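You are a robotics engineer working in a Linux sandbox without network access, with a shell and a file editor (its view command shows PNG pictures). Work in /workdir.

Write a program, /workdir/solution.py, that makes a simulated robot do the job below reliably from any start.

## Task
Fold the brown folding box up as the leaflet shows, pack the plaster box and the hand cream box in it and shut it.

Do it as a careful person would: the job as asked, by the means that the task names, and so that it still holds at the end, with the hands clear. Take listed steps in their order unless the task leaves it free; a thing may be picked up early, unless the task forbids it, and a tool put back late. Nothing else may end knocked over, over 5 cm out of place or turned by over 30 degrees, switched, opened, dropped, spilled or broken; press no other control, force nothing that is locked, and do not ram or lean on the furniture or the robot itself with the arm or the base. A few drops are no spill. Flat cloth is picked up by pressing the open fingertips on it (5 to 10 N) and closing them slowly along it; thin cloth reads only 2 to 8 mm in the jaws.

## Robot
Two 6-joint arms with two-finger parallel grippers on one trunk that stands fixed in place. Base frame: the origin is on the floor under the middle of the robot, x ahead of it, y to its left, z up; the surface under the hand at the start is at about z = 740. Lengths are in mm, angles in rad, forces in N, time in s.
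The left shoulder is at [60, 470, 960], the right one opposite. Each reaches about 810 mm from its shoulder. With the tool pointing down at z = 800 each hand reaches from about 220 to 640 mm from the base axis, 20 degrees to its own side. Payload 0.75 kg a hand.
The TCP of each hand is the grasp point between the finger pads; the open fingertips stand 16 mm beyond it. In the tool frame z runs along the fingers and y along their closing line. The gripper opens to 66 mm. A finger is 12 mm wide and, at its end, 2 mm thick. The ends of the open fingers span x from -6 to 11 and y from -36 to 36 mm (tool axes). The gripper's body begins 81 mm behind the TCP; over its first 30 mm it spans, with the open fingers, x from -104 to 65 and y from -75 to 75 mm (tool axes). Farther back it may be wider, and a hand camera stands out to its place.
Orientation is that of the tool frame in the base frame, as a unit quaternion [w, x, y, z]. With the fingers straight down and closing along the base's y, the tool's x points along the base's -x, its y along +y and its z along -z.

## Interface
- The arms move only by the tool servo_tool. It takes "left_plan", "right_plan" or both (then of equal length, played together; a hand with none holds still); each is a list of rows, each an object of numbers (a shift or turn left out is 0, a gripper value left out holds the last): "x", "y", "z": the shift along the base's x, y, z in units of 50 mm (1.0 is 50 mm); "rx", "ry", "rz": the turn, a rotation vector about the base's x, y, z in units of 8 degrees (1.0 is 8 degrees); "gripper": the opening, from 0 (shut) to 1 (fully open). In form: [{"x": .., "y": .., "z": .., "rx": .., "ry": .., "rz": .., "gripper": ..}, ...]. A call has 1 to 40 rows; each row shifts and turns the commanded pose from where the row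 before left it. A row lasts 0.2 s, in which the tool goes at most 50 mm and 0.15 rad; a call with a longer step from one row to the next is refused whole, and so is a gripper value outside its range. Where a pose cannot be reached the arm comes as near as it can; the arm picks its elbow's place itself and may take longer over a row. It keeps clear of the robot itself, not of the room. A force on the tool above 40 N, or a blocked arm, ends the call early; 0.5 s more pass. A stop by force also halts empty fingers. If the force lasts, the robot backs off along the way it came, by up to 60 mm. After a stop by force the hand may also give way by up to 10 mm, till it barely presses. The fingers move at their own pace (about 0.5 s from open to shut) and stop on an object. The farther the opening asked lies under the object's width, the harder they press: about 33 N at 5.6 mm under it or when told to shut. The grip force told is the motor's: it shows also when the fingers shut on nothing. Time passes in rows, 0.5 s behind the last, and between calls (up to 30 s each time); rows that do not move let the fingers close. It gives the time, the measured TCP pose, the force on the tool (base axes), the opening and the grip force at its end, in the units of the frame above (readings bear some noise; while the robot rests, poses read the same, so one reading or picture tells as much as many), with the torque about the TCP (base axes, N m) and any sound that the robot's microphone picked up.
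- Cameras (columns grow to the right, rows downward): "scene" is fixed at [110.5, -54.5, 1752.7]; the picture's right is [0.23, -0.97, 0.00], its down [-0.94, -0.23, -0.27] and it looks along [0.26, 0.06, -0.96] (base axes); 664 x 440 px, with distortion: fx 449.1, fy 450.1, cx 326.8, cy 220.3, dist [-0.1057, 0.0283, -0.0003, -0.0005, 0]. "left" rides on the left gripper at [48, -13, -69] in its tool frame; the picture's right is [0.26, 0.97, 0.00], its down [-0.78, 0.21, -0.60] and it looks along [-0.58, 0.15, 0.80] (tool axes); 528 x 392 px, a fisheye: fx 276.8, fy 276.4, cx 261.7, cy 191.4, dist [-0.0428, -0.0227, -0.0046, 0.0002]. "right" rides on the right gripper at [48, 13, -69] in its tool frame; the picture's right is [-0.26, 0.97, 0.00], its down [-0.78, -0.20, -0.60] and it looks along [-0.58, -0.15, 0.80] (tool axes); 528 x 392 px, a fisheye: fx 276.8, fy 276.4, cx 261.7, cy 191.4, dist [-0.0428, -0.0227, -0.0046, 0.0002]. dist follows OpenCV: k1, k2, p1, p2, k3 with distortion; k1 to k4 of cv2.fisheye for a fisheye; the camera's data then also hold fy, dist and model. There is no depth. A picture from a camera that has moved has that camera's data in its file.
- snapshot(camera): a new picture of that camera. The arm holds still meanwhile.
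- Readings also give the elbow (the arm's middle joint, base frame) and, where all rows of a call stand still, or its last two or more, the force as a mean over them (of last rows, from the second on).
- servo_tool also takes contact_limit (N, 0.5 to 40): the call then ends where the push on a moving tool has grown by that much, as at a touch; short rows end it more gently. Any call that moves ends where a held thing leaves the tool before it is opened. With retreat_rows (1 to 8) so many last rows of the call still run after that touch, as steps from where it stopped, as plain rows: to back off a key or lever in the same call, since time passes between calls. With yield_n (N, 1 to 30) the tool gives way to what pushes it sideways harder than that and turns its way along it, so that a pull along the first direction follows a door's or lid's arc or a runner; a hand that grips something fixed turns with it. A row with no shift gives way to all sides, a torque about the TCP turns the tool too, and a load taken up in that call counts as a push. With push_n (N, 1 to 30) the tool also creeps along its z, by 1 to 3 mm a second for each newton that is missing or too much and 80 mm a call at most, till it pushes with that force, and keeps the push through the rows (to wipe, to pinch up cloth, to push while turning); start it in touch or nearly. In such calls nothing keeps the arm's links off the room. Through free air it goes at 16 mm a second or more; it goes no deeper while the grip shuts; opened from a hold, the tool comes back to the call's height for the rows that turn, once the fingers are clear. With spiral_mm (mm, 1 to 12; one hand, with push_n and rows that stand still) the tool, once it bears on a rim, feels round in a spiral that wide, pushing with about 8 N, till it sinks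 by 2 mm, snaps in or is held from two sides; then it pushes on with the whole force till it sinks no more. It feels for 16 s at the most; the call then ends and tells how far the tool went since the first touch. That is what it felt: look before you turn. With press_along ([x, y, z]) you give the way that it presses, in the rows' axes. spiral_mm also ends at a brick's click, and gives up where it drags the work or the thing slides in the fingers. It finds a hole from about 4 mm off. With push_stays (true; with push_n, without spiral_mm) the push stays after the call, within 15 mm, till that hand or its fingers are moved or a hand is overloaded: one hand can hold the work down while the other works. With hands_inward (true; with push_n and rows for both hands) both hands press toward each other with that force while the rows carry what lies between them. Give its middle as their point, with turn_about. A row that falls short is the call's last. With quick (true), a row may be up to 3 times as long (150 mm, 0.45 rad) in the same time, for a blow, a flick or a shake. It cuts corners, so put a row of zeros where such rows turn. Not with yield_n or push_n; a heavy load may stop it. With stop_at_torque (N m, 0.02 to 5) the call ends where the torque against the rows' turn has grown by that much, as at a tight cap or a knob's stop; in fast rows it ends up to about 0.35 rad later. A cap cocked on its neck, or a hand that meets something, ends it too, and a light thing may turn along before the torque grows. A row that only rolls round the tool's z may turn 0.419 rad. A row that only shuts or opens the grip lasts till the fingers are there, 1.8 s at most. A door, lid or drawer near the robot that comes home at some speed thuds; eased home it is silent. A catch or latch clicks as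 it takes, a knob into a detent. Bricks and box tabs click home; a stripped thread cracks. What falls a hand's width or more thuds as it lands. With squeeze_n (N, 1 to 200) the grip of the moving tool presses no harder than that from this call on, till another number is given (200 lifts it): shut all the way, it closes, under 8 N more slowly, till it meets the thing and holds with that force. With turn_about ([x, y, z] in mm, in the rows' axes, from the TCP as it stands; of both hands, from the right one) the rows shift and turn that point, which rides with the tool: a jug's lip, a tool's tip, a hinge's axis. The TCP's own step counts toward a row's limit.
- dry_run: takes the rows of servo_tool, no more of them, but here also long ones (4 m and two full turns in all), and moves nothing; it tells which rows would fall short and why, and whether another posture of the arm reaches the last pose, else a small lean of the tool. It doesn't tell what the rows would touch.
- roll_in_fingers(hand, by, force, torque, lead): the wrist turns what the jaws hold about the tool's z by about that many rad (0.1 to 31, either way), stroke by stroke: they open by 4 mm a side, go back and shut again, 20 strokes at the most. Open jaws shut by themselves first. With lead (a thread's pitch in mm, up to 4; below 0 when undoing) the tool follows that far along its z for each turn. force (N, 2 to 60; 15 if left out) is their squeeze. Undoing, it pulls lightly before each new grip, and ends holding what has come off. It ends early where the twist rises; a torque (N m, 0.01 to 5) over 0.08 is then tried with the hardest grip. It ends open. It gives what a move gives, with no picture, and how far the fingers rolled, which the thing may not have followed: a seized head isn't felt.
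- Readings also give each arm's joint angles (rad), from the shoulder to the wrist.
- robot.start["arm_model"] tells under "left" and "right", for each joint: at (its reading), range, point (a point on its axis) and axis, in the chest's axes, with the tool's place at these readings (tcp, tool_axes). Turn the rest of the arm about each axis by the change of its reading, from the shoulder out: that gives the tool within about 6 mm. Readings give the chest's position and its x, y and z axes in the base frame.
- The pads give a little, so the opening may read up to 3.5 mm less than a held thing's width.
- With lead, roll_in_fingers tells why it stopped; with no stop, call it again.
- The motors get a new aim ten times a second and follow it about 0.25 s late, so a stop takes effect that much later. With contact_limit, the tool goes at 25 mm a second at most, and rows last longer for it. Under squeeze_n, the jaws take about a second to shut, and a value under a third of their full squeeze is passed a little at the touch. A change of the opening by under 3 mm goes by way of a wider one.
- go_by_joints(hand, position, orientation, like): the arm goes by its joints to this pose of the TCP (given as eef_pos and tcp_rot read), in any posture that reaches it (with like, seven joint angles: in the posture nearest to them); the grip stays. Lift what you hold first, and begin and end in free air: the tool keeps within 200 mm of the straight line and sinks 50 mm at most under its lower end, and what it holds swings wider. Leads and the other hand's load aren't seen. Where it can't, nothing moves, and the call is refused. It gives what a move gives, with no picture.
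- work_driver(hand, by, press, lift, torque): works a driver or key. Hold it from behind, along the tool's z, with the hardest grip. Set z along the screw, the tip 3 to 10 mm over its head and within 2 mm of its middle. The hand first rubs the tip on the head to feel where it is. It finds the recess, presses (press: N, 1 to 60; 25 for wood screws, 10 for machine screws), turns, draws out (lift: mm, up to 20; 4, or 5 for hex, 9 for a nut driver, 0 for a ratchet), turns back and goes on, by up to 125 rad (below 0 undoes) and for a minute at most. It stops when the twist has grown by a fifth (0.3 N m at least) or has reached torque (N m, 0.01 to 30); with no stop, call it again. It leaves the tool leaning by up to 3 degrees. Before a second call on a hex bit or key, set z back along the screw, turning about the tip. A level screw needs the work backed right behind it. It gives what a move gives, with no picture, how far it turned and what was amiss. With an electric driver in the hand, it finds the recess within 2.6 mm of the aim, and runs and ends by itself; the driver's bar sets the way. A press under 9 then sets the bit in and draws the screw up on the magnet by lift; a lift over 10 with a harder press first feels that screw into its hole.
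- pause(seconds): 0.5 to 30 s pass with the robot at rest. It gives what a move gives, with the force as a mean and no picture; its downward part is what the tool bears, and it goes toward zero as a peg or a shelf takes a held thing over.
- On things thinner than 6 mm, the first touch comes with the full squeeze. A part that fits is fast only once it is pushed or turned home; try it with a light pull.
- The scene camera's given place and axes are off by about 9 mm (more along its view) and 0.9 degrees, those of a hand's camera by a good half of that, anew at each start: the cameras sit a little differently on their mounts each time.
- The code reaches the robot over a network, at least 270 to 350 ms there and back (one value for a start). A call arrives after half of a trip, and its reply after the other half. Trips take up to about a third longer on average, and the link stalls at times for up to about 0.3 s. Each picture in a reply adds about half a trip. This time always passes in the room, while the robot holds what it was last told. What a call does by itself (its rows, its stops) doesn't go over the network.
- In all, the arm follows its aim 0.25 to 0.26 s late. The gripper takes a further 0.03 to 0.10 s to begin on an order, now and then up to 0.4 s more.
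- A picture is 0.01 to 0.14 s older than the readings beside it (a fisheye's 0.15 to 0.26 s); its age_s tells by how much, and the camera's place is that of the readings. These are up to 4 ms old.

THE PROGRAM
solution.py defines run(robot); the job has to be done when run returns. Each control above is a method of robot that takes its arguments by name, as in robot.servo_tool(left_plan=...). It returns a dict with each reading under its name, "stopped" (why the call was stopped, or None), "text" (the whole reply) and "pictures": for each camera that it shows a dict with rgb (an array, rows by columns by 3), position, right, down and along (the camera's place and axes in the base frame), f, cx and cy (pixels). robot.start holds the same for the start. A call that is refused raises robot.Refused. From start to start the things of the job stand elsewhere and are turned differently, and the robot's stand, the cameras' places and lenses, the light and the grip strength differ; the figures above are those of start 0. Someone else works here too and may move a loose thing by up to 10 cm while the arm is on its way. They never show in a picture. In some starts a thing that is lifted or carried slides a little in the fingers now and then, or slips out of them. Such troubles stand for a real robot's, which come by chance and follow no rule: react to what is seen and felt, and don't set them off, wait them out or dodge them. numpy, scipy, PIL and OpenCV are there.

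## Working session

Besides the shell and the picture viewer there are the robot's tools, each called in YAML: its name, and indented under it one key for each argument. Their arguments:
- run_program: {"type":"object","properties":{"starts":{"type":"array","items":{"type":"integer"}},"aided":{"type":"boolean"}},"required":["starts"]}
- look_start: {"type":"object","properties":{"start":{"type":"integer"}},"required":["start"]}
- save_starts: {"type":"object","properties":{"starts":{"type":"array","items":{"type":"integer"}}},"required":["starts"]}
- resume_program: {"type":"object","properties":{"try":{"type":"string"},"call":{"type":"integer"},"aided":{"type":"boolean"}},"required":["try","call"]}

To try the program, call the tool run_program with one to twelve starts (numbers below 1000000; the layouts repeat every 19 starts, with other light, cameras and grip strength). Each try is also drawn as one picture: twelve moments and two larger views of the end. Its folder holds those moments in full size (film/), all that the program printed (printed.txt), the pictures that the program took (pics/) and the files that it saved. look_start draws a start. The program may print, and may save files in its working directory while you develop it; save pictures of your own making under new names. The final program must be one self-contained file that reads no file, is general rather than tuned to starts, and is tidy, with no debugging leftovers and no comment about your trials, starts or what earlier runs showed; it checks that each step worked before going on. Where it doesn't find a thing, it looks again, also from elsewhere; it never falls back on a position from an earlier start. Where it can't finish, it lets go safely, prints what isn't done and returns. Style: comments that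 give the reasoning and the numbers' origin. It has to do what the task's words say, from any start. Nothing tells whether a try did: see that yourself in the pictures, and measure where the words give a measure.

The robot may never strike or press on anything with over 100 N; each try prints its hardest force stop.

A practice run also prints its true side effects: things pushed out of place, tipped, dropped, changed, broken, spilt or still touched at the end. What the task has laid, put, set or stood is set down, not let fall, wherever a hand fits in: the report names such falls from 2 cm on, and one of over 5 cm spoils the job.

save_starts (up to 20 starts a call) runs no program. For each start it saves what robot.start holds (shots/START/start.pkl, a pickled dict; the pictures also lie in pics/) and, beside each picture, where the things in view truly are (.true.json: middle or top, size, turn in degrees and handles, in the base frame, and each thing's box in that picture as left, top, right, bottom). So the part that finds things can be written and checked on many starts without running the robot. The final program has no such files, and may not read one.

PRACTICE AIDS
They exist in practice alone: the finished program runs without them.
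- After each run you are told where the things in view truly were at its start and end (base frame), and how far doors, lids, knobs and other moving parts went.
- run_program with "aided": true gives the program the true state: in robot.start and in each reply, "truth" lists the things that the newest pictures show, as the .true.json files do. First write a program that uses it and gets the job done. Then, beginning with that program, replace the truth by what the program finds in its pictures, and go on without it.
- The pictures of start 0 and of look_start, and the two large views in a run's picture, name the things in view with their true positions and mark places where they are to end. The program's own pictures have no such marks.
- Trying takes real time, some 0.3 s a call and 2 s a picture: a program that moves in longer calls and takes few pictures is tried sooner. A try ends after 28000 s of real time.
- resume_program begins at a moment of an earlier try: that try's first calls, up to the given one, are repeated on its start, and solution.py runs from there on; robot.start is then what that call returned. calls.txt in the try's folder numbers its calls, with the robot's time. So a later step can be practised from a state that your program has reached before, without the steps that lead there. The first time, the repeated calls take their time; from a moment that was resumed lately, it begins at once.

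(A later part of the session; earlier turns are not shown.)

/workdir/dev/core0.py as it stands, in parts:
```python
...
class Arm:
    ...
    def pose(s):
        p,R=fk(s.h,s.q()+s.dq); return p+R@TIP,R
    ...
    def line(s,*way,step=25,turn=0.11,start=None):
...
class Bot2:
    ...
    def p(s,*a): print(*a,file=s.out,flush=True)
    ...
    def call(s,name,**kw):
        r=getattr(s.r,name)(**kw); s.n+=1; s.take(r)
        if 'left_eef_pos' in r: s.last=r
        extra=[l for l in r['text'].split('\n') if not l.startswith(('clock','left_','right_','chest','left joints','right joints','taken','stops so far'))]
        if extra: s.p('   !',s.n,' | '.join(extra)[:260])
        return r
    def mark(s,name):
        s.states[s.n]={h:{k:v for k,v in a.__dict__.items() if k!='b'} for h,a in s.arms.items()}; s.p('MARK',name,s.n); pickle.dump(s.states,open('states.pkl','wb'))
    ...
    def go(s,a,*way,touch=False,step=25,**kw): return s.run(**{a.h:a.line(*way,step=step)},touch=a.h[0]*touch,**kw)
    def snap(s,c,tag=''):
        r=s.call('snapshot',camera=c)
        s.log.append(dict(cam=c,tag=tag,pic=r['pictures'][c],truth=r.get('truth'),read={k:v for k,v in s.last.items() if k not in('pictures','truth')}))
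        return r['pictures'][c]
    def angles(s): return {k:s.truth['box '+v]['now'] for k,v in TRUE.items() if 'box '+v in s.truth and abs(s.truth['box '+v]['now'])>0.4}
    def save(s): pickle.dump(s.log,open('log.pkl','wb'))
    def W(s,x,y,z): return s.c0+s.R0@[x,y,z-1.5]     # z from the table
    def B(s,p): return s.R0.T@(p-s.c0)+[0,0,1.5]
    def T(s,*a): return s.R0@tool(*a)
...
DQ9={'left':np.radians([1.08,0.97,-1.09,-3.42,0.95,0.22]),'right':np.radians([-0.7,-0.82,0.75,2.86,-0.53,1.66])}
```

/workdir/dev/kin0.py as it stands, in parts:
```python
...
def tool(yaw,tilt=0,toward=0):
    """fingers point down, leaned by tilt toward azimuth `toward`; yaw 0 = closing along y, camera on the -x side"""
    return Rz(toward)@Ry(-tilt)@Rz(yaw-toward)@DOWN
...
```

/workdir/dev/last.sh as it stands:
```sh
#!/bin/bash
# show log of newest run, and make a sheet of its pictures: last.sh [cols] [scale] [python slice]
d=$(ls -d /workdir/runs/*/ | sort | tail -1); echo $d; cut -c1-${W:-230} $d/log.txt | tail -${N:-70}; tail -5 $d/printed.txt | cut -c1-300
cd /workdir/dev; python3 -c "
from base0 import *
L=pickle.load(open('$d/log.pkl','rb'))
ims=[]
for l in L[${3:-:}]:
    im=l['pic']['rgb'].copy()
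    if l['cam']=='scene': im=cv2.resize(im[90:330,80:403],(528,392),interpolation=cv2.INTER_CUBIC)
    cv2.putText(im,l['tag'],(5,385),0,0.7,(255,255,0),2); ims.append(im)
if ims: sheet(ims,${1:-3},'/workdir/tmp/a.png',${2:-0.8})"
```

```bash
cd /workdir && dev/last.sh
```

```text
/workdir/runs/009_start9/
3 hold l goal [-0.  30.   5.3] at [-0.5 30.9  5. ] F [ 3.7 -3.1 21.5] {} (array([0.2, 0.1, 1. ]), 4.0, 0)
===== (0, 18, 90) 0
6 down [  -0.5 -193.1    2.7] [ 0.9  2.3 11.6] {}
7 push [  -1.1 -187.6    2.8] [ -3.2 -12.2   3.5] {}
8 lift [  -0.9 -187.4    2.9] [-0.7 -5.6 -1.2] {}
9 lift [  -0.6 -187.2    3.2] [ 1.2 -4.7 -1.7] {}
10 lift [  -2.5 -180.7    9. ] [ 0.5 -0.3 -1.8] {}
11 lift [  -2.2 -179.2   14.1] [-0.  -0.4 -2.6] {}
12 lift [  -2.4 -176.5   20.5] [-0.5  0.  -1.6] {}
14 back [  -0.  -205.1   16.5] [ 3.2  1.6 -2.1] {}
===== (90, 0, 90) 0
17 down [   0.  -192.4    2.4] [-3.  -1.9  8.6] {}
18 push [  -2.7 -182.9    2.5] [-4.4 -8.8  4.3] {}
19 lift [  -1.7 -182.5    2.9] [-1.3 -3.9 -1.4] {}
20 lift [  -1.6 -182.5    3.8] [-1.4 -2.9 -2.1] {'front': 0.6}
21 lift [  -1.6 -182.4    5.8] [-0.7 -2.5 -2.1] {'front': 1.6}
22 lift [  -3.4 -176.7   13.7] [-0.5 -0.1 -1.8] {'front': 0.8}
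23 lift [  -2.8 -174.4   19.1] [ 0.3  0.1 -1.6] {'front': 0.8}
25 back [  -0.1 -204.2   16.5] [ 3.1  3.7 -1.8] {'front': 0.8}
29 flat [   0.7 -173.5   33.9] [ 0.7 -0.7 -2. ] {}
===== (90, 10, -90) 0
32 down [  -0.3 -193.     1.8] [1.8 1.2 8.9] {}
33 push [  -3.6 -182.8    1.9] [-2.7 -7.6  2.1] {}
34 lift [  -1.3 -182.3    4. ] [-0.9 -1.3 -0.6] {}
35 lift [  -2.3 -179.6    6. ] [ 0.8  0.9 -1.9] {}
36 lift [  -2.8 -178.6    7.7] [-0.5 -0.3 -1.8] {}
37 lift [  -2.6 -177.2   13.1] [-0.6  1.2 -2.2] {}
38 lift [  -3.  -176.    18.2] [-0.4 -0.4 -2. ] {}
40 back [  -0.  -205.1   16.9] [ 4.3  2.4 -1. ] {}
===== (0, 12, 90) 1
43 down [  -1.1 -193.9    2.8] [-1.9  0.3 10.1] {}
44 push [  -1.9 -185.5    3.3] [-3.  -8.3  3.6] {}
45 lift [  -0.7 -185.3    3.7] [-2.7 -4.4 -1.4] {}
46 lift [  -0.3 -185.2    5.6] [-1.3 -5.  -1.6] {'front': 1.0}
47 lift [  -0.1 -185.2    6. ] [ 0.9 -5.1 -1.9] {'front': 1.2}
48 lift [  -0.3 -184.9   10.8] [-0.6 -5.2 -2.5] {'front': 2.8, 'top': 1.3, 'inner': 1.0}
49 lift [  -0.4 -184.3   16. ] [-0.5 -5.4 -1.9] {'front': 4.1, 'top': 2.7, 'inner': 2.3}
51 back [  -0.9 -204.9   16.6] [ 3.5  3.1 -1.7] {'top': 0.9, 'inner': 1.1}
55 flat [   0.5 -174.1   34.7] [ 0.1 -0.7 -1.8] {}
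===== (0, 25, 90) 1
58 down [  -1.  -194.     3.6] [-1.9 -3.4 12.9] {}
59 push [  -1.3 -185.4    4.8] [-1.9 -7.4  1.9] {}
60 lift [  -0.4 -184.7    7. ] [-2.8 -6.2 -1. ] {'front': 0.6}
61 lift [  -0.  -184.8    7.5] [-2.8 -5.6 -0.9] {'front': 0.8}
62 lift [   0.2 -184.3    8.1] [-1.4 -3.3 -2.4] {'front': 0.9}
63 lift [   0.4 -184.2   12.4] [-0.1 -3.  -2.6] {'front': 2.3, 'top': 1.3, 'inner': 1.1}
64 lift [   0.1 -183.4   16.7] [-2.  -4.2 -2.3] {'front': 3.5, 'top': 2.6, 'inner': 2.3}
66 back [  -0.  -204.4   16.9] [ 4.   2.6 -1. ] {'top': 0.9, 'inner': 1.1}
70 flat [   0.  -174.7   34.6] [-1.2  0.2 -1.6] {}
===== (0, 42, 90) 1
73 down [   0.6 -193.3    4.2] [-0.7 -0.8 10. ] {}
74 push [  -2.8 -180.1    8.2] [-1.   0.2 -1.3] {}
75 lift [   0.2 -180.    10.1] [ 0.7  0.2 -1.2] {}
76 lift [   0.6 -180.1   10.8] [ 2.4  0.5 -2.3] {}
77 lift [   1.2 -179.7   14.2] [ 2.6  1.1 -2.2] {}
78 lift [   0.2 -179.9   18. ] [-0.6  0.7 -2.6] {}
79 lift [   1.  -178.6   23.4] [-0.4  0.4 -2.2] {}
81 back [   2.2 -204.9   18.2] [ 2.7  2.  -2.3] {}
```

```bash
cd /workdir && cat > solution.py <<'EOF'
import sys; sys.path.insert(0,'/workdir/dev')
from core0 import *
def run(robot):
    b=Bot2(robot); L,R=b.L,b.R; W,T=b.W,b.T
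    for a in (L,R): a.dq=DQ9[a.h]; a.goal=a.pose()
    b.c0,b.R0=np.array([421.8,65.9,741.5+2.3]),Rz(3.6); F=lambda *f:b.R0@f
    try:
        Rt=b.R0@Ry(-12)@tool(-90,10,-90); off=Rt@[0,-33,0]; d=-off; b.p(b.R0.T@off)
        b.run(L.line((W(-147,20,60)+d,Rt,1)),R.line((W(10,-60,60),T(90,35,80),0)))
        b.run(L.line((W(-147,20,8)+d,)),R.line((W(10,-60,14),)))
        b.go(R,(W(10,-60,7),),(None,None,None,F(0,0,-14)),touch=True,step=4); b.rep('hold',R)
        def rep(t): b.p(b.n,b.last['clock'],t,b.B(L.pose()[0]-d),b.R0.T@b.last['left_contact_force'],b.angles(),b.truth.get('box',{}).get('centre'))
        b.snap('left');b.snap('right');b.snap('scene')
        b.go(L,(W(-147,20,0.5)+d,),touch=True,step=3); rep('down')
        b.go(L,(W(-140,20,0.5)+d,None,None,F(6,0,0)),touch=True,step=1.5); rep('push')
        def at(a,r=None,f=None):
            r=r or np.interp(a,[50,80],[53,43]); f=np.interp(a,[30,60],[5,0]) if f is None else f; t=np.radians(a); k=np.interp(a,[30,80],[0,1.5])
            return (W(-86.5-r*np.cos(t)-k*np.sin(t),20,0.5+r*np.sin(t)-k*np.cos(t))+d,None,None,F(f*np.cos(t),0,-f*np.sin(t)+0.2*f))
        b.mark('side')
        for a in (5,10,20,30,40,50,60,75,90):
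            b.go(L,at(a),touch=True,step=3); rep(a)
        b.snap('left');b.snap('right');b.snap('scene')
        for top in (90,110,130,150):
            b.go(L,*[at(a,43,0) for a in range(70,top+1,10)],touch=True,step=5); rep(top)
            b.go(L,*[at(a,43,0) for a in range(top,79,-10)],(W(-135,20,43)+d,),touch=True,step=10); rep('off')
            for t in (2,10): b.call('pause',seconds=t); rep('wait')
        b.snap('left');b.snap('right');b.snap('scene')
    finally: b.save()
EOF
```

```text
(no output)
```

run_program:
  starts: [9]
  aided: true

```text
start 9: the program ran to its end; ended at 111 s after 39 calls; force stops 0; side effects: order box is still touched; picture: runs/010_start9/film.png
truly, at the start (base frame, mm): brown folding box middle [422.0, 66.0, 741.0], turned 4.0 degrees; plaster box middle [495.0, -320.0, 751.0], turned -171.0 degrees; brown folding box inside top [422.0, 68.0, 743.0], turned 4.0 degrees; hand cream box middle [576.0, -211.0, 753.0], turned 147.0 degrees; brown folding box inner wall middle [432.0, -96.0, 741.0], turned to -0.0 degrees (shut 90.0, open 0.0); brown folding box left side middle [309.0, 59.0, 741.0], turned to -0.0 degrees (shut 90.0, open 0.0); brown folding box left back ear middle [302.0, 161.0, 741.0], turned to 0.0 degrees (shut 90.0, open 0.0); brown folding box wall top middle [430.0, -67.0, 741.0], turned to -0.0 degrees (shut 90.0, open 0.0); brown folding box back wall middle [415.0, 169.0, 741.0], turned to -0.0 degrees (shut 90.0, open 0.0); brown folding box left front ear middle [316.0, -44.0, 741.0], turned to -0.0 degrees (shut 90.0, open 0.0); brown folding box front wall middle [428.0, -37.0, 741.0], turned to -0.0 degrees (shut 90.0, open 0.0); brown folding box left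 lid wing middle [307.0, 263.0, 741.0], turned to 0.0 degrees (shut 90.0, open 0.0); yellow-taped parcel middle [388.0, -435.0, 761.0], turned -93.0 degrees; brown folding box lid middle [409.0, 267.0, 741.0], turned to 0.0 degrees (shut 90.0, open 0.0); brown folding box right side middle [535.0, 73.0, 741.0], turned to -0.0 degrees (shut 90.0, open 0.0); brown folding box right back ear middle [528.0, 175.0, 741.0], turned to 0.0 degrees (shut 90.0, open 0.0)
truly, at the end (base frame, mm): brown folding box middle [422.0, 64.0, 741.0], turned 3.0 degrees; plaster box middle [495.0, -320.0, 751.0], turned -171.0 degrees; brown folding box inside top [422.0, 66.0, 743.0], turned 3.0 degrees; hand cream box middle [576.0, -211.0, 753.0], turned 147.0 degrees; brown folding box front wall middle [427.0, -39.0, 741.0], turned to 0.0 degrees (shut 90.0, open 0.0); brown folding box wall top middle [429.0, -69.0, 742.0], turned to -0.0 degrees (shut 90.0, open 0.0); brown folding box left side middle [309.0, 58.0, 741.0], turned to 0.0 degrees (shut 90.0, open 0.0); brown folding box inner wall middle [431.0, -98.0, 742.0], turned to -0.0 degrees (shut 90.0, open 0.0); brown folding box left back ear middle [304.0, 160.0, 742.0], turned to -0.0 degrees (shut 90.0, open 0.0); brown folding box right front ear middle [540.0, -32.0, 742.0], turned to 0.0 degrees (shut 90.0, open 0.0); brown folding box left front ear middle [315.0, -44.0, 741.0], turned to 0.0 degrees (shut 90.0, open 0.0); brown folding box right side middle [535.0, 70.0, 741.0], turned to 0.0 degrees (shut 90.0, open 0.0); brown folding box back wall middle [416.0, 167.0, 741.0], turned to -0.0 degrees (shut 90.0, open 0.0); brown folding box left lid wing middle [309.0, 263.0, 742.0], turned to 0.0 degrees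 (shut 90.0, open 0.0); brown folding box right back ear middle [529.0, 172.0, 742.0], turned to -0.0 degrees (shut 90.0, open 0.0); brown folding box lid middle [411.0, 265.0, 742.0], turned to -0.0 degrees (shut 90.0, open 0.0)
truly, parts that move: brown folding box inner wall turns from 90 (shut) to 0 (open) degrees: -0 at the start, -0 to -0 on the way, -0 at the end; brown folding box left side turns from 90 (shut) to 0 (open) degrees: -0 at the start, -0 to -0 on the way, 0 at the end; brown folding box left back ear turns from 90 (shut) to 0 (open) degrees: 0 at the start, 0 to 0 on the way, -0 at the end; brown folding box wall top turns from 90 (shut) to 0 (open) degrees: -0 at the start, -0 to -0 on the way, -0 at the end; brown folding box back wall turns from 90 (shut) to 0 (open) degrees: -0 at the start, -0 to -0 on the way, -0 at the end; brown folding box left front ear turns from 90 (shut) to 0 (open) degrees: -0 at the start, -0 to -0 on the way, 0 at the end; brown folding box front wall turns from 90 (shut) to 0 (open) degrees: -0 at the start, -0 to -0 on the way, 0 at the end; brown folding box left lid wing turns from 90 (shut) to 0 (open) degrees: 0 at the start, 0 to 0 on the way, 0 at the end
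```

```bash
cd /workdir && dev/last.sh 3 0.7
```

```text
/workdir/runs/010_start9/
[-32.3  -0.   -6.9]
3 hold r goal [ 10. -60.   7.] at [  9.6 -60.9   7.8] F [ 3.5  5.3 19.3] {} (array([ 0.2,  0.1, -1.3]), 4.0, 0)
7 11.1 down [-146.8   20.5   -0.2] [-1.1  3.6  0.9] {} [422.0, 66.0, 741.0]
8 13.1 push [-139.5   18.7    0.1] [-7.7  2.8  1.6] {} [422.0, 65.0, 741.0]
MARK side 8
9 14.4 5 [-134.4   18.5    6.6] [-0.1  0.  -1.8] {} [423.0, 65.0, 741.0]
10 15.6 10 [-131.8   20.    10.6] [-0.7 -0.7 -3.1] {} [423.0, 65.0, 741.0]
11 17.2 20 [-129.8   20.5   17.9] [ 0.4 -0.  -2. ] {} [423.0, 65.0, 741.0]
12 18.8 30 [-125.9   20.6   25. ] [ 0.7 -0.  -1.6] {} [423.0, 65.0, 741.0]
13 20.2 40 [-124.7   19.8   31.7] [-0.8  0.1 -1.8] {} [423.0, 65.0, 741.0]
14 21.7 50 [-120.1   20.2   37.1] [ 0.1  0.1 -1. ] {} [423.0, 65.0, 741.0]
15 23.4 60 [-112.8   19.2   40.9] [-2.3  2.3  0.9] {} [422.0, 65.0, 741.0]
16 25.2 75 [-100.1   18.7   41.1] [-2.4  2.4  0.7] {} [422.0, 65.0, 741.0]
17 26.8 90 [-88.9  18.4  40.5] [-1.7  2.2  0.3] {} [422.0, 65.0, 741.0]
21 30.6 90 [-89.2  18.9  40.9] [-1.5  3.5  1. ] {} [422.0, 65.0, 741.0]
22 32.7 off [-134.    18.8   42.2] [ 1.8 -3.4 -1. ] {} [422.0, 65.0, 741.0]
23 35.6 wait [-134.9   19.    42.3] [ 2.7 -2.  -1. ] {} [422.0, 65.0, 741.0]
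24 46.4 wait [-135.4   18.5   43.9] [ 0.4 -1.8 -1.3] {} [422.0, 64.0, 741.0]
25 50.2 110 [-74.3  18.9  38.7] [-0.9  3.4  1. ] {} [422.0, 64.0, 741.0]
26 52.7 off [-133.6   19.2   42.1] [ 2.5 -2.6 -0.9] {} [422.0, 64.0, 741.0]
27 55.5 wait [-134.3   18.6   42.1] [ 1.1 -2.  -0.3] {} [422.0, 64.0, 741.0]
28 66.3 wait [-135.    18.3   43.9] [ 0.7 -1.5  0.1] {} [422.0, 64.0, 741.0]
29 71.0 130 [-61.4  18.6  31.1] [-2.2  2.8  0.6] {} [422.0, 64.0, 741.0]
30 73.8 off [-133.7   18.4   41.8] [ 1.  -2.5 -1.6] {} [422.0, 64.0, 741.0]
31 76.6 wait [-134.5   18.8   41.9] [ 1.1 -1.6 -1.3] {} [422.0, 64.0, 741.0]
32 87.5 wait [-134.7   18.3   43.9] [ 1.  -0.6 -0.8] {} [422.0, 64.0, 741.0]
33 92.9 150 [-55.7  15.   22.4] [-7.4  4.2  3.6] {} [422.0, 64.0, 741.0]
34 96.1 off [-132.9   18.8   41.6] [ 2.4 -2.1 -0.4] {} [422.0, 64.0, 741.0]
35 98.9 wait [-133.2   19.    41.8] [ 1.9 -2.4 -0.7] {} [422.0, 64.0, 741.0]
36 109.8 wait [-133.9   18.7   43.6] [ 0.4 -1.1 -1.2] {} [422.0, 64.0, 741.0]
```

View /workdir/tmp/a.png

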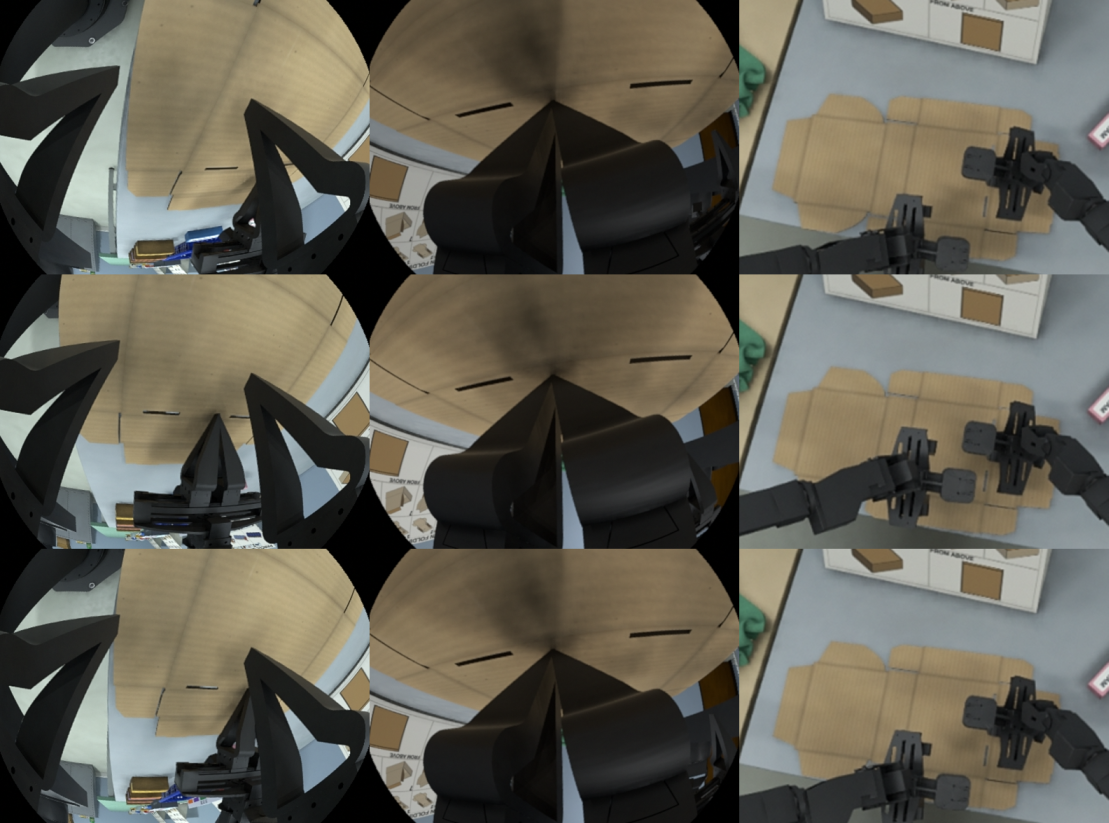

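```bash
cd /workdir && sed -i "s/W(-147,20,0.5)/W(-147,20,-4)/; s/W(-140,20,0.5)/W(-140,20,-4)/; s/,20,0.5+r/,20,-3+r/; s/,20,/,55,/g; s/^        b.snap('left');b.snap('right');b.snap('scene')/        b.snap('left');b.snap('scene')/; s/(90,110,130,150)/(90,110,130,145)/" solution.py
```

```text
(no output)
```

run_program:
  starts: [9]
  aided: true

```text
start 9: the program ran to its end; ended at 113 s after 36 calls; force stops 0; side effects: order box is still touched; picture: runs/011_start9/film.png
truly, at the start (base frame, mm): brown folding box middle [422.0, 66.0, 741.0], turned 4.0 degrees; plaster box middle [495.0, -320.0, 751.0], turned -171.0 degrees; brown folding box inside top [422.0, 68.0, 743.0], turned 4.0 degrees; hand cream box middle [576.0, -211.0, 753.0], turned 147.0 degrees; brown folding box inner wall middle [432.0, -96.0, 741.0], turned to -0.0 degrees (shut 90.0, open 0.0); brown folding box left side middle [309.0, 59.0, 741.0], turned to -0.0 degrees (shut 90.0, open 0.0); brown folding box left back ear middle [302.0, 161.0, 741.0], turned to 0.0 degrees (shut 90.0, open 0.0); brown folding box wall top middle [430.0, -67.0, 741.0], turned to -0.0 degrees (shut 90.0, open 0.0); brown folding box back wall middle [415.0, 169.0, 741.0], turned to -0.0 degrees (shut 90.0, open 0.0); brown folding box left front ear middle [316.0, -44.0, 741.0], turned to -0.0 degrees (shut 90.0, open 0.0); brown folding box front wall middle [428.0, -37.0, 741.0], turned to -0.0 degrees (shut 90.0, open 0.0); brown folding box left lid wing middle [307.0, 263.0, 741.0], turned to 0.0 degrees (shut 90.0, open 0.0); yellow-taped parcel middle [388.0, -435.0, 761.0], turned -93.0 degrees; brown folding box lid middle [409.0, 267.0, 741.0],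 turned to 0.0 degrees (shut 90.0, open 0.0); brown folding box right side middle [535.0, 73.0, 741.0], turned to -0.0 degrees (shut 90.0, open 0.0); brown folding box right back ear middle [528.0, 175.0, 741.0], turned to 0.0 degrees (shut 90.0, open 0.0)
truly, at the end (base frame, mm): brown folding box middle [426.0, 63.0, 742.0], turned 1.0 degrees; plaster box middle [495.0, -320.0, 751.0], turned -171.0 degrees; brown folding box inside top [426.0, 64.0, 743.0], turned 1.0 degrees; hand cream box middle [576.0, -211.0, 753.0], turned 147.0 degrees; brown folding box front wall middle [428.0, -41.0, 742.0], turned to 0.8 degrees (shut 90.0, open 0.0); brown folding box wall top middle [428.0, -70.0, 742.0], turned to -0.0 degrees (shut 90.0, open 0.0); brown folding box left back ear middle [313.0, 164.0, 747.0], turned to -0.0 degrees (shut 90.0, open 0.0); brown folding box left side middle [314.0, 61.0, 747.0], turned to 12.2 degrees (shut 90.0, open 0.0); brown folding box inner wall middle [428.0, -100.0, 743.0], turned to -0.0 degrees (shut 90.0, open 0.0); brown folding box right front ear middle [541.0, -39.0, 742.0], turned to 1.2 degrees (shut 90.0, open 0.0); brown folding box left front ear middle [315.0, -41.0, 748.0], turned to 1.2 degrees (shut 90.0, open 0.0); brown folding box right side middle [540.0, 64.0, 742.0], turned to 0.0 degrees (shut 90.0, open 0.0); brown folding box back wall middle [425.0, 166.0, 742.0], turned to -0.1 degrees (shut 90.0, open 0.0); brown folding box left lid wing middle [322.0, 266.0, 742.0], turned to 0.0 degrees (shut 90.0, open 0.0); brown folding box lid middle [424.0, 264.0, 741.0], turned to 0.0 degrees (shut 90.0, open 0.0); brown folding box right back ear middle [538.0, 166.0, 742.0], turned to -0.0 degrees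 (shut 90.0, open 0.0)
truly, parts that move: brown folding box inner wall turns from 90 (shut) to 0 (open) degrees: -0 at the start, -0 to -0 on the way, -0 at the end; brown folding box left side turns from 90 (shut) to 0 (open) degrees: -0 at the start, -0 to 33.3 on the way, 12.2 at the end; brown folding box left back ear turns from 90 (shut) to 0 (open) degrees: 0 at the start, 0 to 0 on the way, -0 at the end; brown folding box wall top turns from 90 (shut) to 0 (open) degrees: -0 at the start, -0 to -0 on the way, -0 at the end; brown folding box back wall turns from 90 (shut) to 0 (open) degrees: -0 at the start, -1.3 to -0 on the way, -0.1 at the end; brown folding box left front ear turns from 90 (shut) to 0 (open) degrees: -0 at the start, -0 to 1.4 on the way, 1.2 at the end; brown folding box front wall turns from 90 (shut) to 0 (open) degrees: -0 at the start, -0 to 2.3 on the way, 0.8 at the end; brown folding box left lid wing turns from 90 (shut) to 0 (open) degrees: 0 at the start, 0 to 0 on the way, 0 at the end
```

```bash
cd /workdir && dev/last.sh 2 0.8 2:
```

```text
/workdir/runs/011_start9/
[-32.3  -0.   -6.9]
3 hold r goal [ 10. -60.   7.] at [  9.4 -60.9   7.8] F [ 4.7  6.4 17.9] {} (array([ 0.2,  0.1, -1.3]), 4.0, 0)
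6 10.8 down [-146.4   55.3   -4.3] [-1.1  1.5  2. ] {} [422.0, 66.0, 741.0]
7 12.6 push [-139.    55.9   -4.2] [-10.9   5.9   5.4] {} [422.0, 65.0, 741.0]
MARK side 7
8 13.9 5 [-138.6   56.    -1. ] [-4.3  0.8 -3.1] {'sideL': 3.4} [422.0, 65.0, 742.0]
9 15.2 10 [-138.2   56.     2.2] [-5.4 -0.3 -4.9] {'sideL': 6.5} [422.0, 65.0, 742.0]
10 18.8 55 [-123.2   57.8   28.7] [-5.   3.1 -3.4] {'front': 2.3, 'back': -1.3, 'sideL': 33.3, 'fearL': 1.4, 'fearR': 1.7} [427.0, 64.0, 744.0]
11 21.2 30 [-127.2   56.7   22.5] [0.4 0.2 1.1] {'front': 0.9, 'sideL': 12.2, 'fearL': 1.3, 'fearR': 1.3} [427.0, 63.0, 742.0]
12 22.6 40 [-124.9   55.7   28.2] [-0.2  0.4 -2.2] {'front': 0.9, 'sideL': 12.2, 'fearL': 1.3, 'fearR': 1.3} [427.0, 63.0, 742.0]
13 24.1 50 [-119.6   55.6   33.8] [ 0.   0.3 -1.8] {'front': 0.9, 'sideL': 12.2, 'fearL': 1.3, 'fearR': 1.3} [427.0, 63.0, 742.0]
14 25.9 60 [-112.8   54.7   36.5] [-2.9  3.2  0.2] {'front': 0.9, 'sideL': 12.2, 'fearL': 1.3, 'fearR': 1.3} [427.0, 63.0, 742.0]
15 27.8 75 [-100.1   54.2   36.9] [-2.1  2.9  1. ] {'front': 0.9, 'sideL': 12.2, 'fearL': 1.3, 'fearR': 1.3} [427.0, 63.0, 742.0]
16 29.4 90 [-88.5  54.7  36.2] [-2.1  2.9  0.1] {'front': 0.9, 'sideL': 12.2, 'fearL': 1.3, 'fearR': 1.3} [427.0, 63.0, 742.0]
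19 32.6 90 [-89.1  54.7  36.5] [-2.7  2.4  0.4] {'front': 0.9, 'sideL': 12.2, 'fearL': 1.3, 'fearR': 1.3} [427.0, 63.0, 742.0]
20 34.7 off [-133.7   54.4   41.8] [ 2.3 -2.7 -2.2] {'front': 0.9, 'sideL': 12.2, 'fearL': 1.3, 'fearR': 1.3} [427.0, 63.0, 742.0]
21 37.5 wait [-134.8   54.7   42.4] [ 1.8 -2.7 -1.3] {'front': 0.9, 'sideL': 12.2, 'fearL': 1.3, 'fearR': 1.3} [427.0, 63.0, 742.0]
22 48.3 wait [-135.3   54.4   43.9] [ 1.  -1.8 -0.7] {'front': 0.9, 'sideL': 12.2, 'fearL': 1.3, 'fearR': 1.3} [427.0, 63.0, 742.0]
23 52.2 110 [-74.2  55.   35. ] [-1.6  2.2 -0.1] {'front': 0.9, 'sideL': 12.2, 'fearL': 1.2, 'fearR': 1.3} [427.0, 63.0, 742.0]
24 54.6 off [-133.6   54.5   42.1] [ 1.4 -2.2 -1.3] {'front': 0.9, 'sideL': 12.2, 'fearL': 1.2, 'fearR': 1.3} [427.0, 63.0, 742.0]
25 57.5 wait [-134.1   54.5   42.5] [ 1.2 -1.9 -0.6] {'front': 0.9, 'sideL': 12.2, 'fearL': 1.2, 'fearR': 1.3} [427.0, 63.0, 742.0]
26 68.3 wait [-134.5   54.5   43.8] [ 0.6 -1.4 -0.4] {'front': 0.9, 'sideL': 12.2, 'fearL': 1.2, 'fearR': 1.3} [427.0, 63.0, 742.0]
27 73.0 130 [-61.9  54.1  27.8] [-2.6  2.1  0.7] {'front': 0.9, 'sideL': 12.2, 'fearL': 1.2, 'fearR': 1.3} [427.0, 63.0, 742.0]
28 75.8 off [-134.4   54.4   42.6] [ 1.8 -2.1 -1.8] {'front': 0.8, 'sideL': 12.2, 'fearL': 1.2, 'fearR': 1.3} [427.0, 63.0, 742.0]
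29 78.7 wait [-134.8   54.7   43. ] [ 1.3 -2.9 -1.8] {'front': 0.8, 'sideL': 12.2, 'fearL': 1.2, 'fearR': 1.3} [427.0, 63.0, 742.0]
30 89.5 wait [-135.3   54.7   44.3] [ 1.4 -1.9 -1.1] {'front': 0.8, 'sideL': 12.2, 'fearL': 1.2, 'fearR': 1.2} [427.0, 63.0, 742.0]
31 94.5 145 [-56.1  55.7  23.6] [-1.5  2.1  0. ] {'front': 0.8, 'sideL': 12.2, 'fearL': 1.2, 'fearR': 1.2} [427.0, 63.0, 742.0]
32 97.7 off [-133.1   54.    43.2] [ 1.2 -1.8 -1.4] {'front': 0.8, 'sideL': 12.2, 'fearL': 1.2, 'fearR': 1.2} [427.0, 63.0, 742.0]
33 100.5 wait [-133.6   54.    43.5] [ 1.3 -1.9 -1.2] {'front': 0.8, 'sideL': 12.2, 'fearL': 1.2, 'fearR': 1.2} [427.0, 63.0, 742.0]
34 111.4 wait [-135.3   53.5   44.6] [ 0.2 -1.4 -0.9] {'front': 0.8, 'sideL': 12.2, 'fearL': 1.2, 'fearR': 1.2} [426.0, 63.0, 742.0]
```

View /workdir/tmp/a.png

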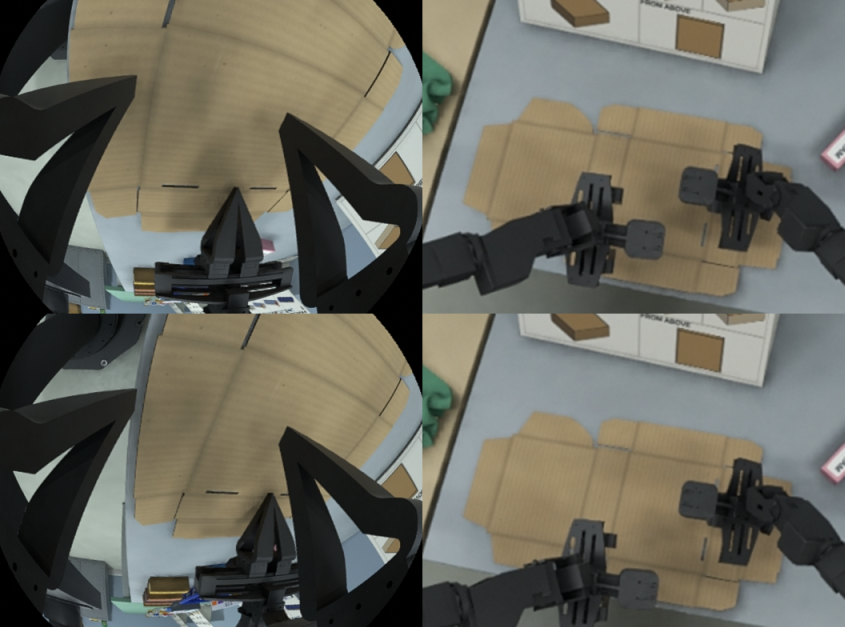

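```bash
cd /workdir && sed -i "s/(5,10,55,30/(10,20,30/; s/W(10,-60,/W(30,-10,/g; s/T(90,35,80)/T(90,38,85)/; s/for t in (2,10)/for t in (10,)/; s/,55,/,35,/g; s/,-3+r/,-4+r/; s/F(0,0,-14)/F(0,0,-18)/" solution.py
```

```text
(no output)
```

run_program:
  starts: [9]
  aided: true

```text
start 9: the program ran to its end; ended at 98 s after 31 calls; force stops 0; side effects: order box is still touched; picture: runs/012_start9/film.png
truly, at the start (base frame, mm): brown folding box middle [422.0, 66.0, 741.0], turned 4.0 degrees; plaster box middle [495.0, -320.0, 751.0], turned -171.0 degrees; brown folding box inside top [422.0, 68.0, 743.0], turned 4.0 degrees; hand cream box middle [576.0, -211.0, 753.0], turned 147.0 degrees; brown folding box inner wall middle [432.0, -96.0, 741.0], turned to -0.0 degrees (shut 90.0, open 0.0); brown folding box left side middle [309.0, 59.0, 741.0], turned to -0.0 degrees (shut 90.0, open 0.0); brown folding box left back ear middle [302.0, 161.0, 741.0], turned to 0.0 degrees (shut 90.0, open 0.0); brown folding box wall top middle [430.0, -67.0, 741.0], turned to -0.0 degrees (shut 90.0, open 0.0); brown folding box back wall middle [415.0, 169.0, 741.0], turned to -0.0 degrees (shut 90.0, open 0.0); brown folding box left front ear middle [316.0, -44.0, 741.0], turned to -0.0 degrees (shut 90.0, open 0.0); brown folding box front wall middle [428.0, -37.0, 741.0], turned to -0.0 degrees (shut 90.0, open 0.0); brown folding box left lid wing middle [307.0, 263.0, 741.0], turned to 0.0 degrees (shut 90.0, open 0.0); yellow-taped parcel middle [388.0, -435.0, 761.0], turned -93.0 degrees; brown folding box lid middle [409.0, 267.0, 741.0], turned to 0.0 degrees (shut 90.0, open 0.0); brown folding box right side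 middle [535.0, 73.0, 741.0], turned to -0.0 degrees (shut 90.0, open 0.0); brown folding box right back ear middle [528.0, 175.0, 741.0], turned to 0.0 degrees (shut 90.0, open 0.0)
truly, at the end (base frame, mm): brown folding box middle [421.0, 64.0, 741.0], turned 3.0 degrees; plaster box middle [495.0, -320.0, 751.0], turned -171.0 degrees; brown folding box inside top [421.0, 66.0, 743.0], turned 3.0 degrees; hand cream box middle [576.0, -211.0, 753.0], turned 147.0 degrees; brown folding box left side middle [315.0, 58.0, 760.0], turned to 43.1 degrees (shut 90.0, open 0.0); brown folding box left back ear middle [309.0, 160.0, 760.0], turned to 0.0 degrees (shut 90.0, open 0.0); brown folding box right side middle [534.0, 71.0, 742.0], turned to 0.1 degrees (shut 90.0, open 0.0); brown folding box front wall middle [427.0, -39.0, 741.0], turned to 0.0 degrees (shut 90.0, open 0.0); brown folding box wall top middle [429.0, -69.0, 742.0], turned to -0.0 degrees (shut 90.0, open 0.0); brown folding box right front ear middle [540.0, -32.0, 742.0], turned to 0.0 degrees (shut 90.0, open 0.0); brown folding box back wall middle [415.0, 167.0, 741.0], turned to 0.0 degrees (shut 90.0, open 0.0); brown folding box inner wall middle [431.0, -98.0, 742.0], turned to -0.0 degrees (shut 90.0, open 0.0); brown folding box left front ear middle [321.0, -45.0, 760.0], turned to -0.0 degrees (shut 90.0, open 0.0); brown folding box right back ear middle [527.0, 173.0, 742.0], turned to 0.1 degrees (shut 90.0, open 0.0); brown folding box left lid wing middle [306.0, 262.0, 742.0], turned to -0.0 degrees (shut 90.0, open 0.0); brown folding box lid middle [409.0, 265.0, 742.0], turned to -0.0 degrees (shut 90.0, open 0.0)
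truly, parts that move: brown folding box inner wall turns from 90 (shut) to 0 (open) degrees: -0 at the start, -0 to -0 on the way, -0 at the end; brown folding box left side turns from 90 (shut) to 0 (open) degrees: -0 at the start, -0 to 82.3 on the way, 43.1 at the end; brown folding box left back ear turns from 90 (shut) to 0 (open) degrees: 0 at the start, 0 to 0 on the way, 0 at the end; brown folding box wall top turns from 90 (shut) to 0 (open) degrees: -0 at the start, -0 to -0 on the way, -0 at the end; brown folding box back wall turns from 90 (shut) to 0 (open) degrees: -0 at the start, -0 to -0 on the way, 0 at the end; brown folding box left front ear turns from 90 (shut) to 0 (open) degrees: -0 at the start, -0 to -0 on the way, -0 at the end; brown folding box front wall turns from 90 (shut) to 0 (open) degrees: -0 at the start, -0 to -0 on the way, 0 at the end; brown folding box left lid wing turns from 90 (shut) to 0 (open) degrees: 0 at the start, 0 to 0 on the way, -0 at the end
```

```bash
cd /workdir && dev/last.sh 2 0.8 2:
```

```text
/workdir/runs/012_start9/
[-32.3  -0.   -6.9]
3 hold r goal [ 30. -10.   7.] at [ 29.8 -10.5   8.3] F [ 7.6  9.1 22.1] {} (array([ 0.2,  0.1, -1.3]), 4.0, 0)
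6 10.8 down [-145.9   33.1   -3.7] [-0.7  0.5  2. ] {} [421.0, 65.0, 741.0]
7 12.7 push [-140.3   34.5   -4.7] [-11.5   5.3   6.8] {} [421.0, 65.0, 741.0]
MARK side 7
8 14.3 10 [-139.8   35.7   -0.5] [-7.6  0.7 -3. ] {'sideL': 3.0} [421.0, 65.0, 741.0]
9 15.9 20 [-138.9   35.5    7.2] [-7.7 -0.1 -3.7] {'sideL': 11.4} [421.0, 65.0, 741.0]
10 17.6 30 [-137.3   35.6   14.1] [-7.7 -0.  -4.1] {'sideL': 19.3} [421.0, 65.0, 741.0]
11 19.1 40 [-133.8   35.6   21.9] [-7.3  1.4 -2.8] {'sideL': 28.6} [421.0, 65.0, 741.0]
12 20.5 50 [-130.1   35.4   28. ] [-9.   4.3 -2.1] {'sideL': 36.5} [421.0, 65.0, 741.0]
13 22.1 60 [-118.7   33.    35. ] [-7.7  3.7  1.7] {'sideL': 52.9} [422.0, 65.0, 741.0]
14 24.0 75 [-104.3   32.1   34.7] [-5.6  2.9  1.5] {'sideL': 69.1} [422.0, 65.0, 741.0]
15 25.9 90 [-94.   31.9  35.3] [-6.7  3.1  2.3] {'sideL': 80.9} [422.0, 65.0, 741.0]
18 29.1 90 [-93.3  33.4  34.4] [-6.   3.5  1.7] {'sideL': 82.3} [422.0, 65.0, 741.0]
19 31.2 off [-133.8   34.3   40.9] [ 1.  -2.6 -1.6] {'sideL': 43.6} [422.0, 65.0, 741.0]
20 42.0 wait [-135.1   34.2   42.3] [ 1.6 -1.6 -2. ] {'sideL': 43.6} [421.0, 65.0, 741.0]
21 45.9 110 [-74.   34.3  33.3] [-2.3  2.3  0.1] {'sideL': 43.2} [421.0, 64.0, 741.0]
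22 48.4 off [-132.9   34.4   41. ] [ 1.2 -2.5 -1. ] {'sideL': 43.2} [421.0, 64.0, 741.0]
23 59.2 wait [-134.2   34.9   42.2] [ 2.3 -1.5 -1.8] {'sideL': 43.2} [421.0, 64.0, 741.0]
24 63.9 130 [-60.8  35.4  25.8] [-2.   2.2  1.4] {'sideL': 43.2} [421.0, 64.0, 741.0]
25 66.7 off [-133.2   34.9   40.5] [ 1.4 -3.  -1.4] {'sideL': 43.1} [421.0, 64.0, 741.0]
26 77.6 wait [-134.3   35.    41.9] [ 1.5 -1.3 -1.5] {'sideL': 43.1} [421.0, 64.0, 741.0]
27 82.7 145 [-54.2  33.2  21.8] [-0.7  1.   0.6] {'sideL': 43.1} [421.0, 64.0, 741.0]
28 85.9 off [-132.9   33.4   41.3] [ 1.6 -2.3 -1. ] {'sideL': 43.1} [421.0, 64.0, 741.0]
29 96.8 wait [-133.9   33.5   42.6] [ 1.2 -1.6 -0.5] {'sideL': 43.1} [421.0, 64.0, 741.0]
```

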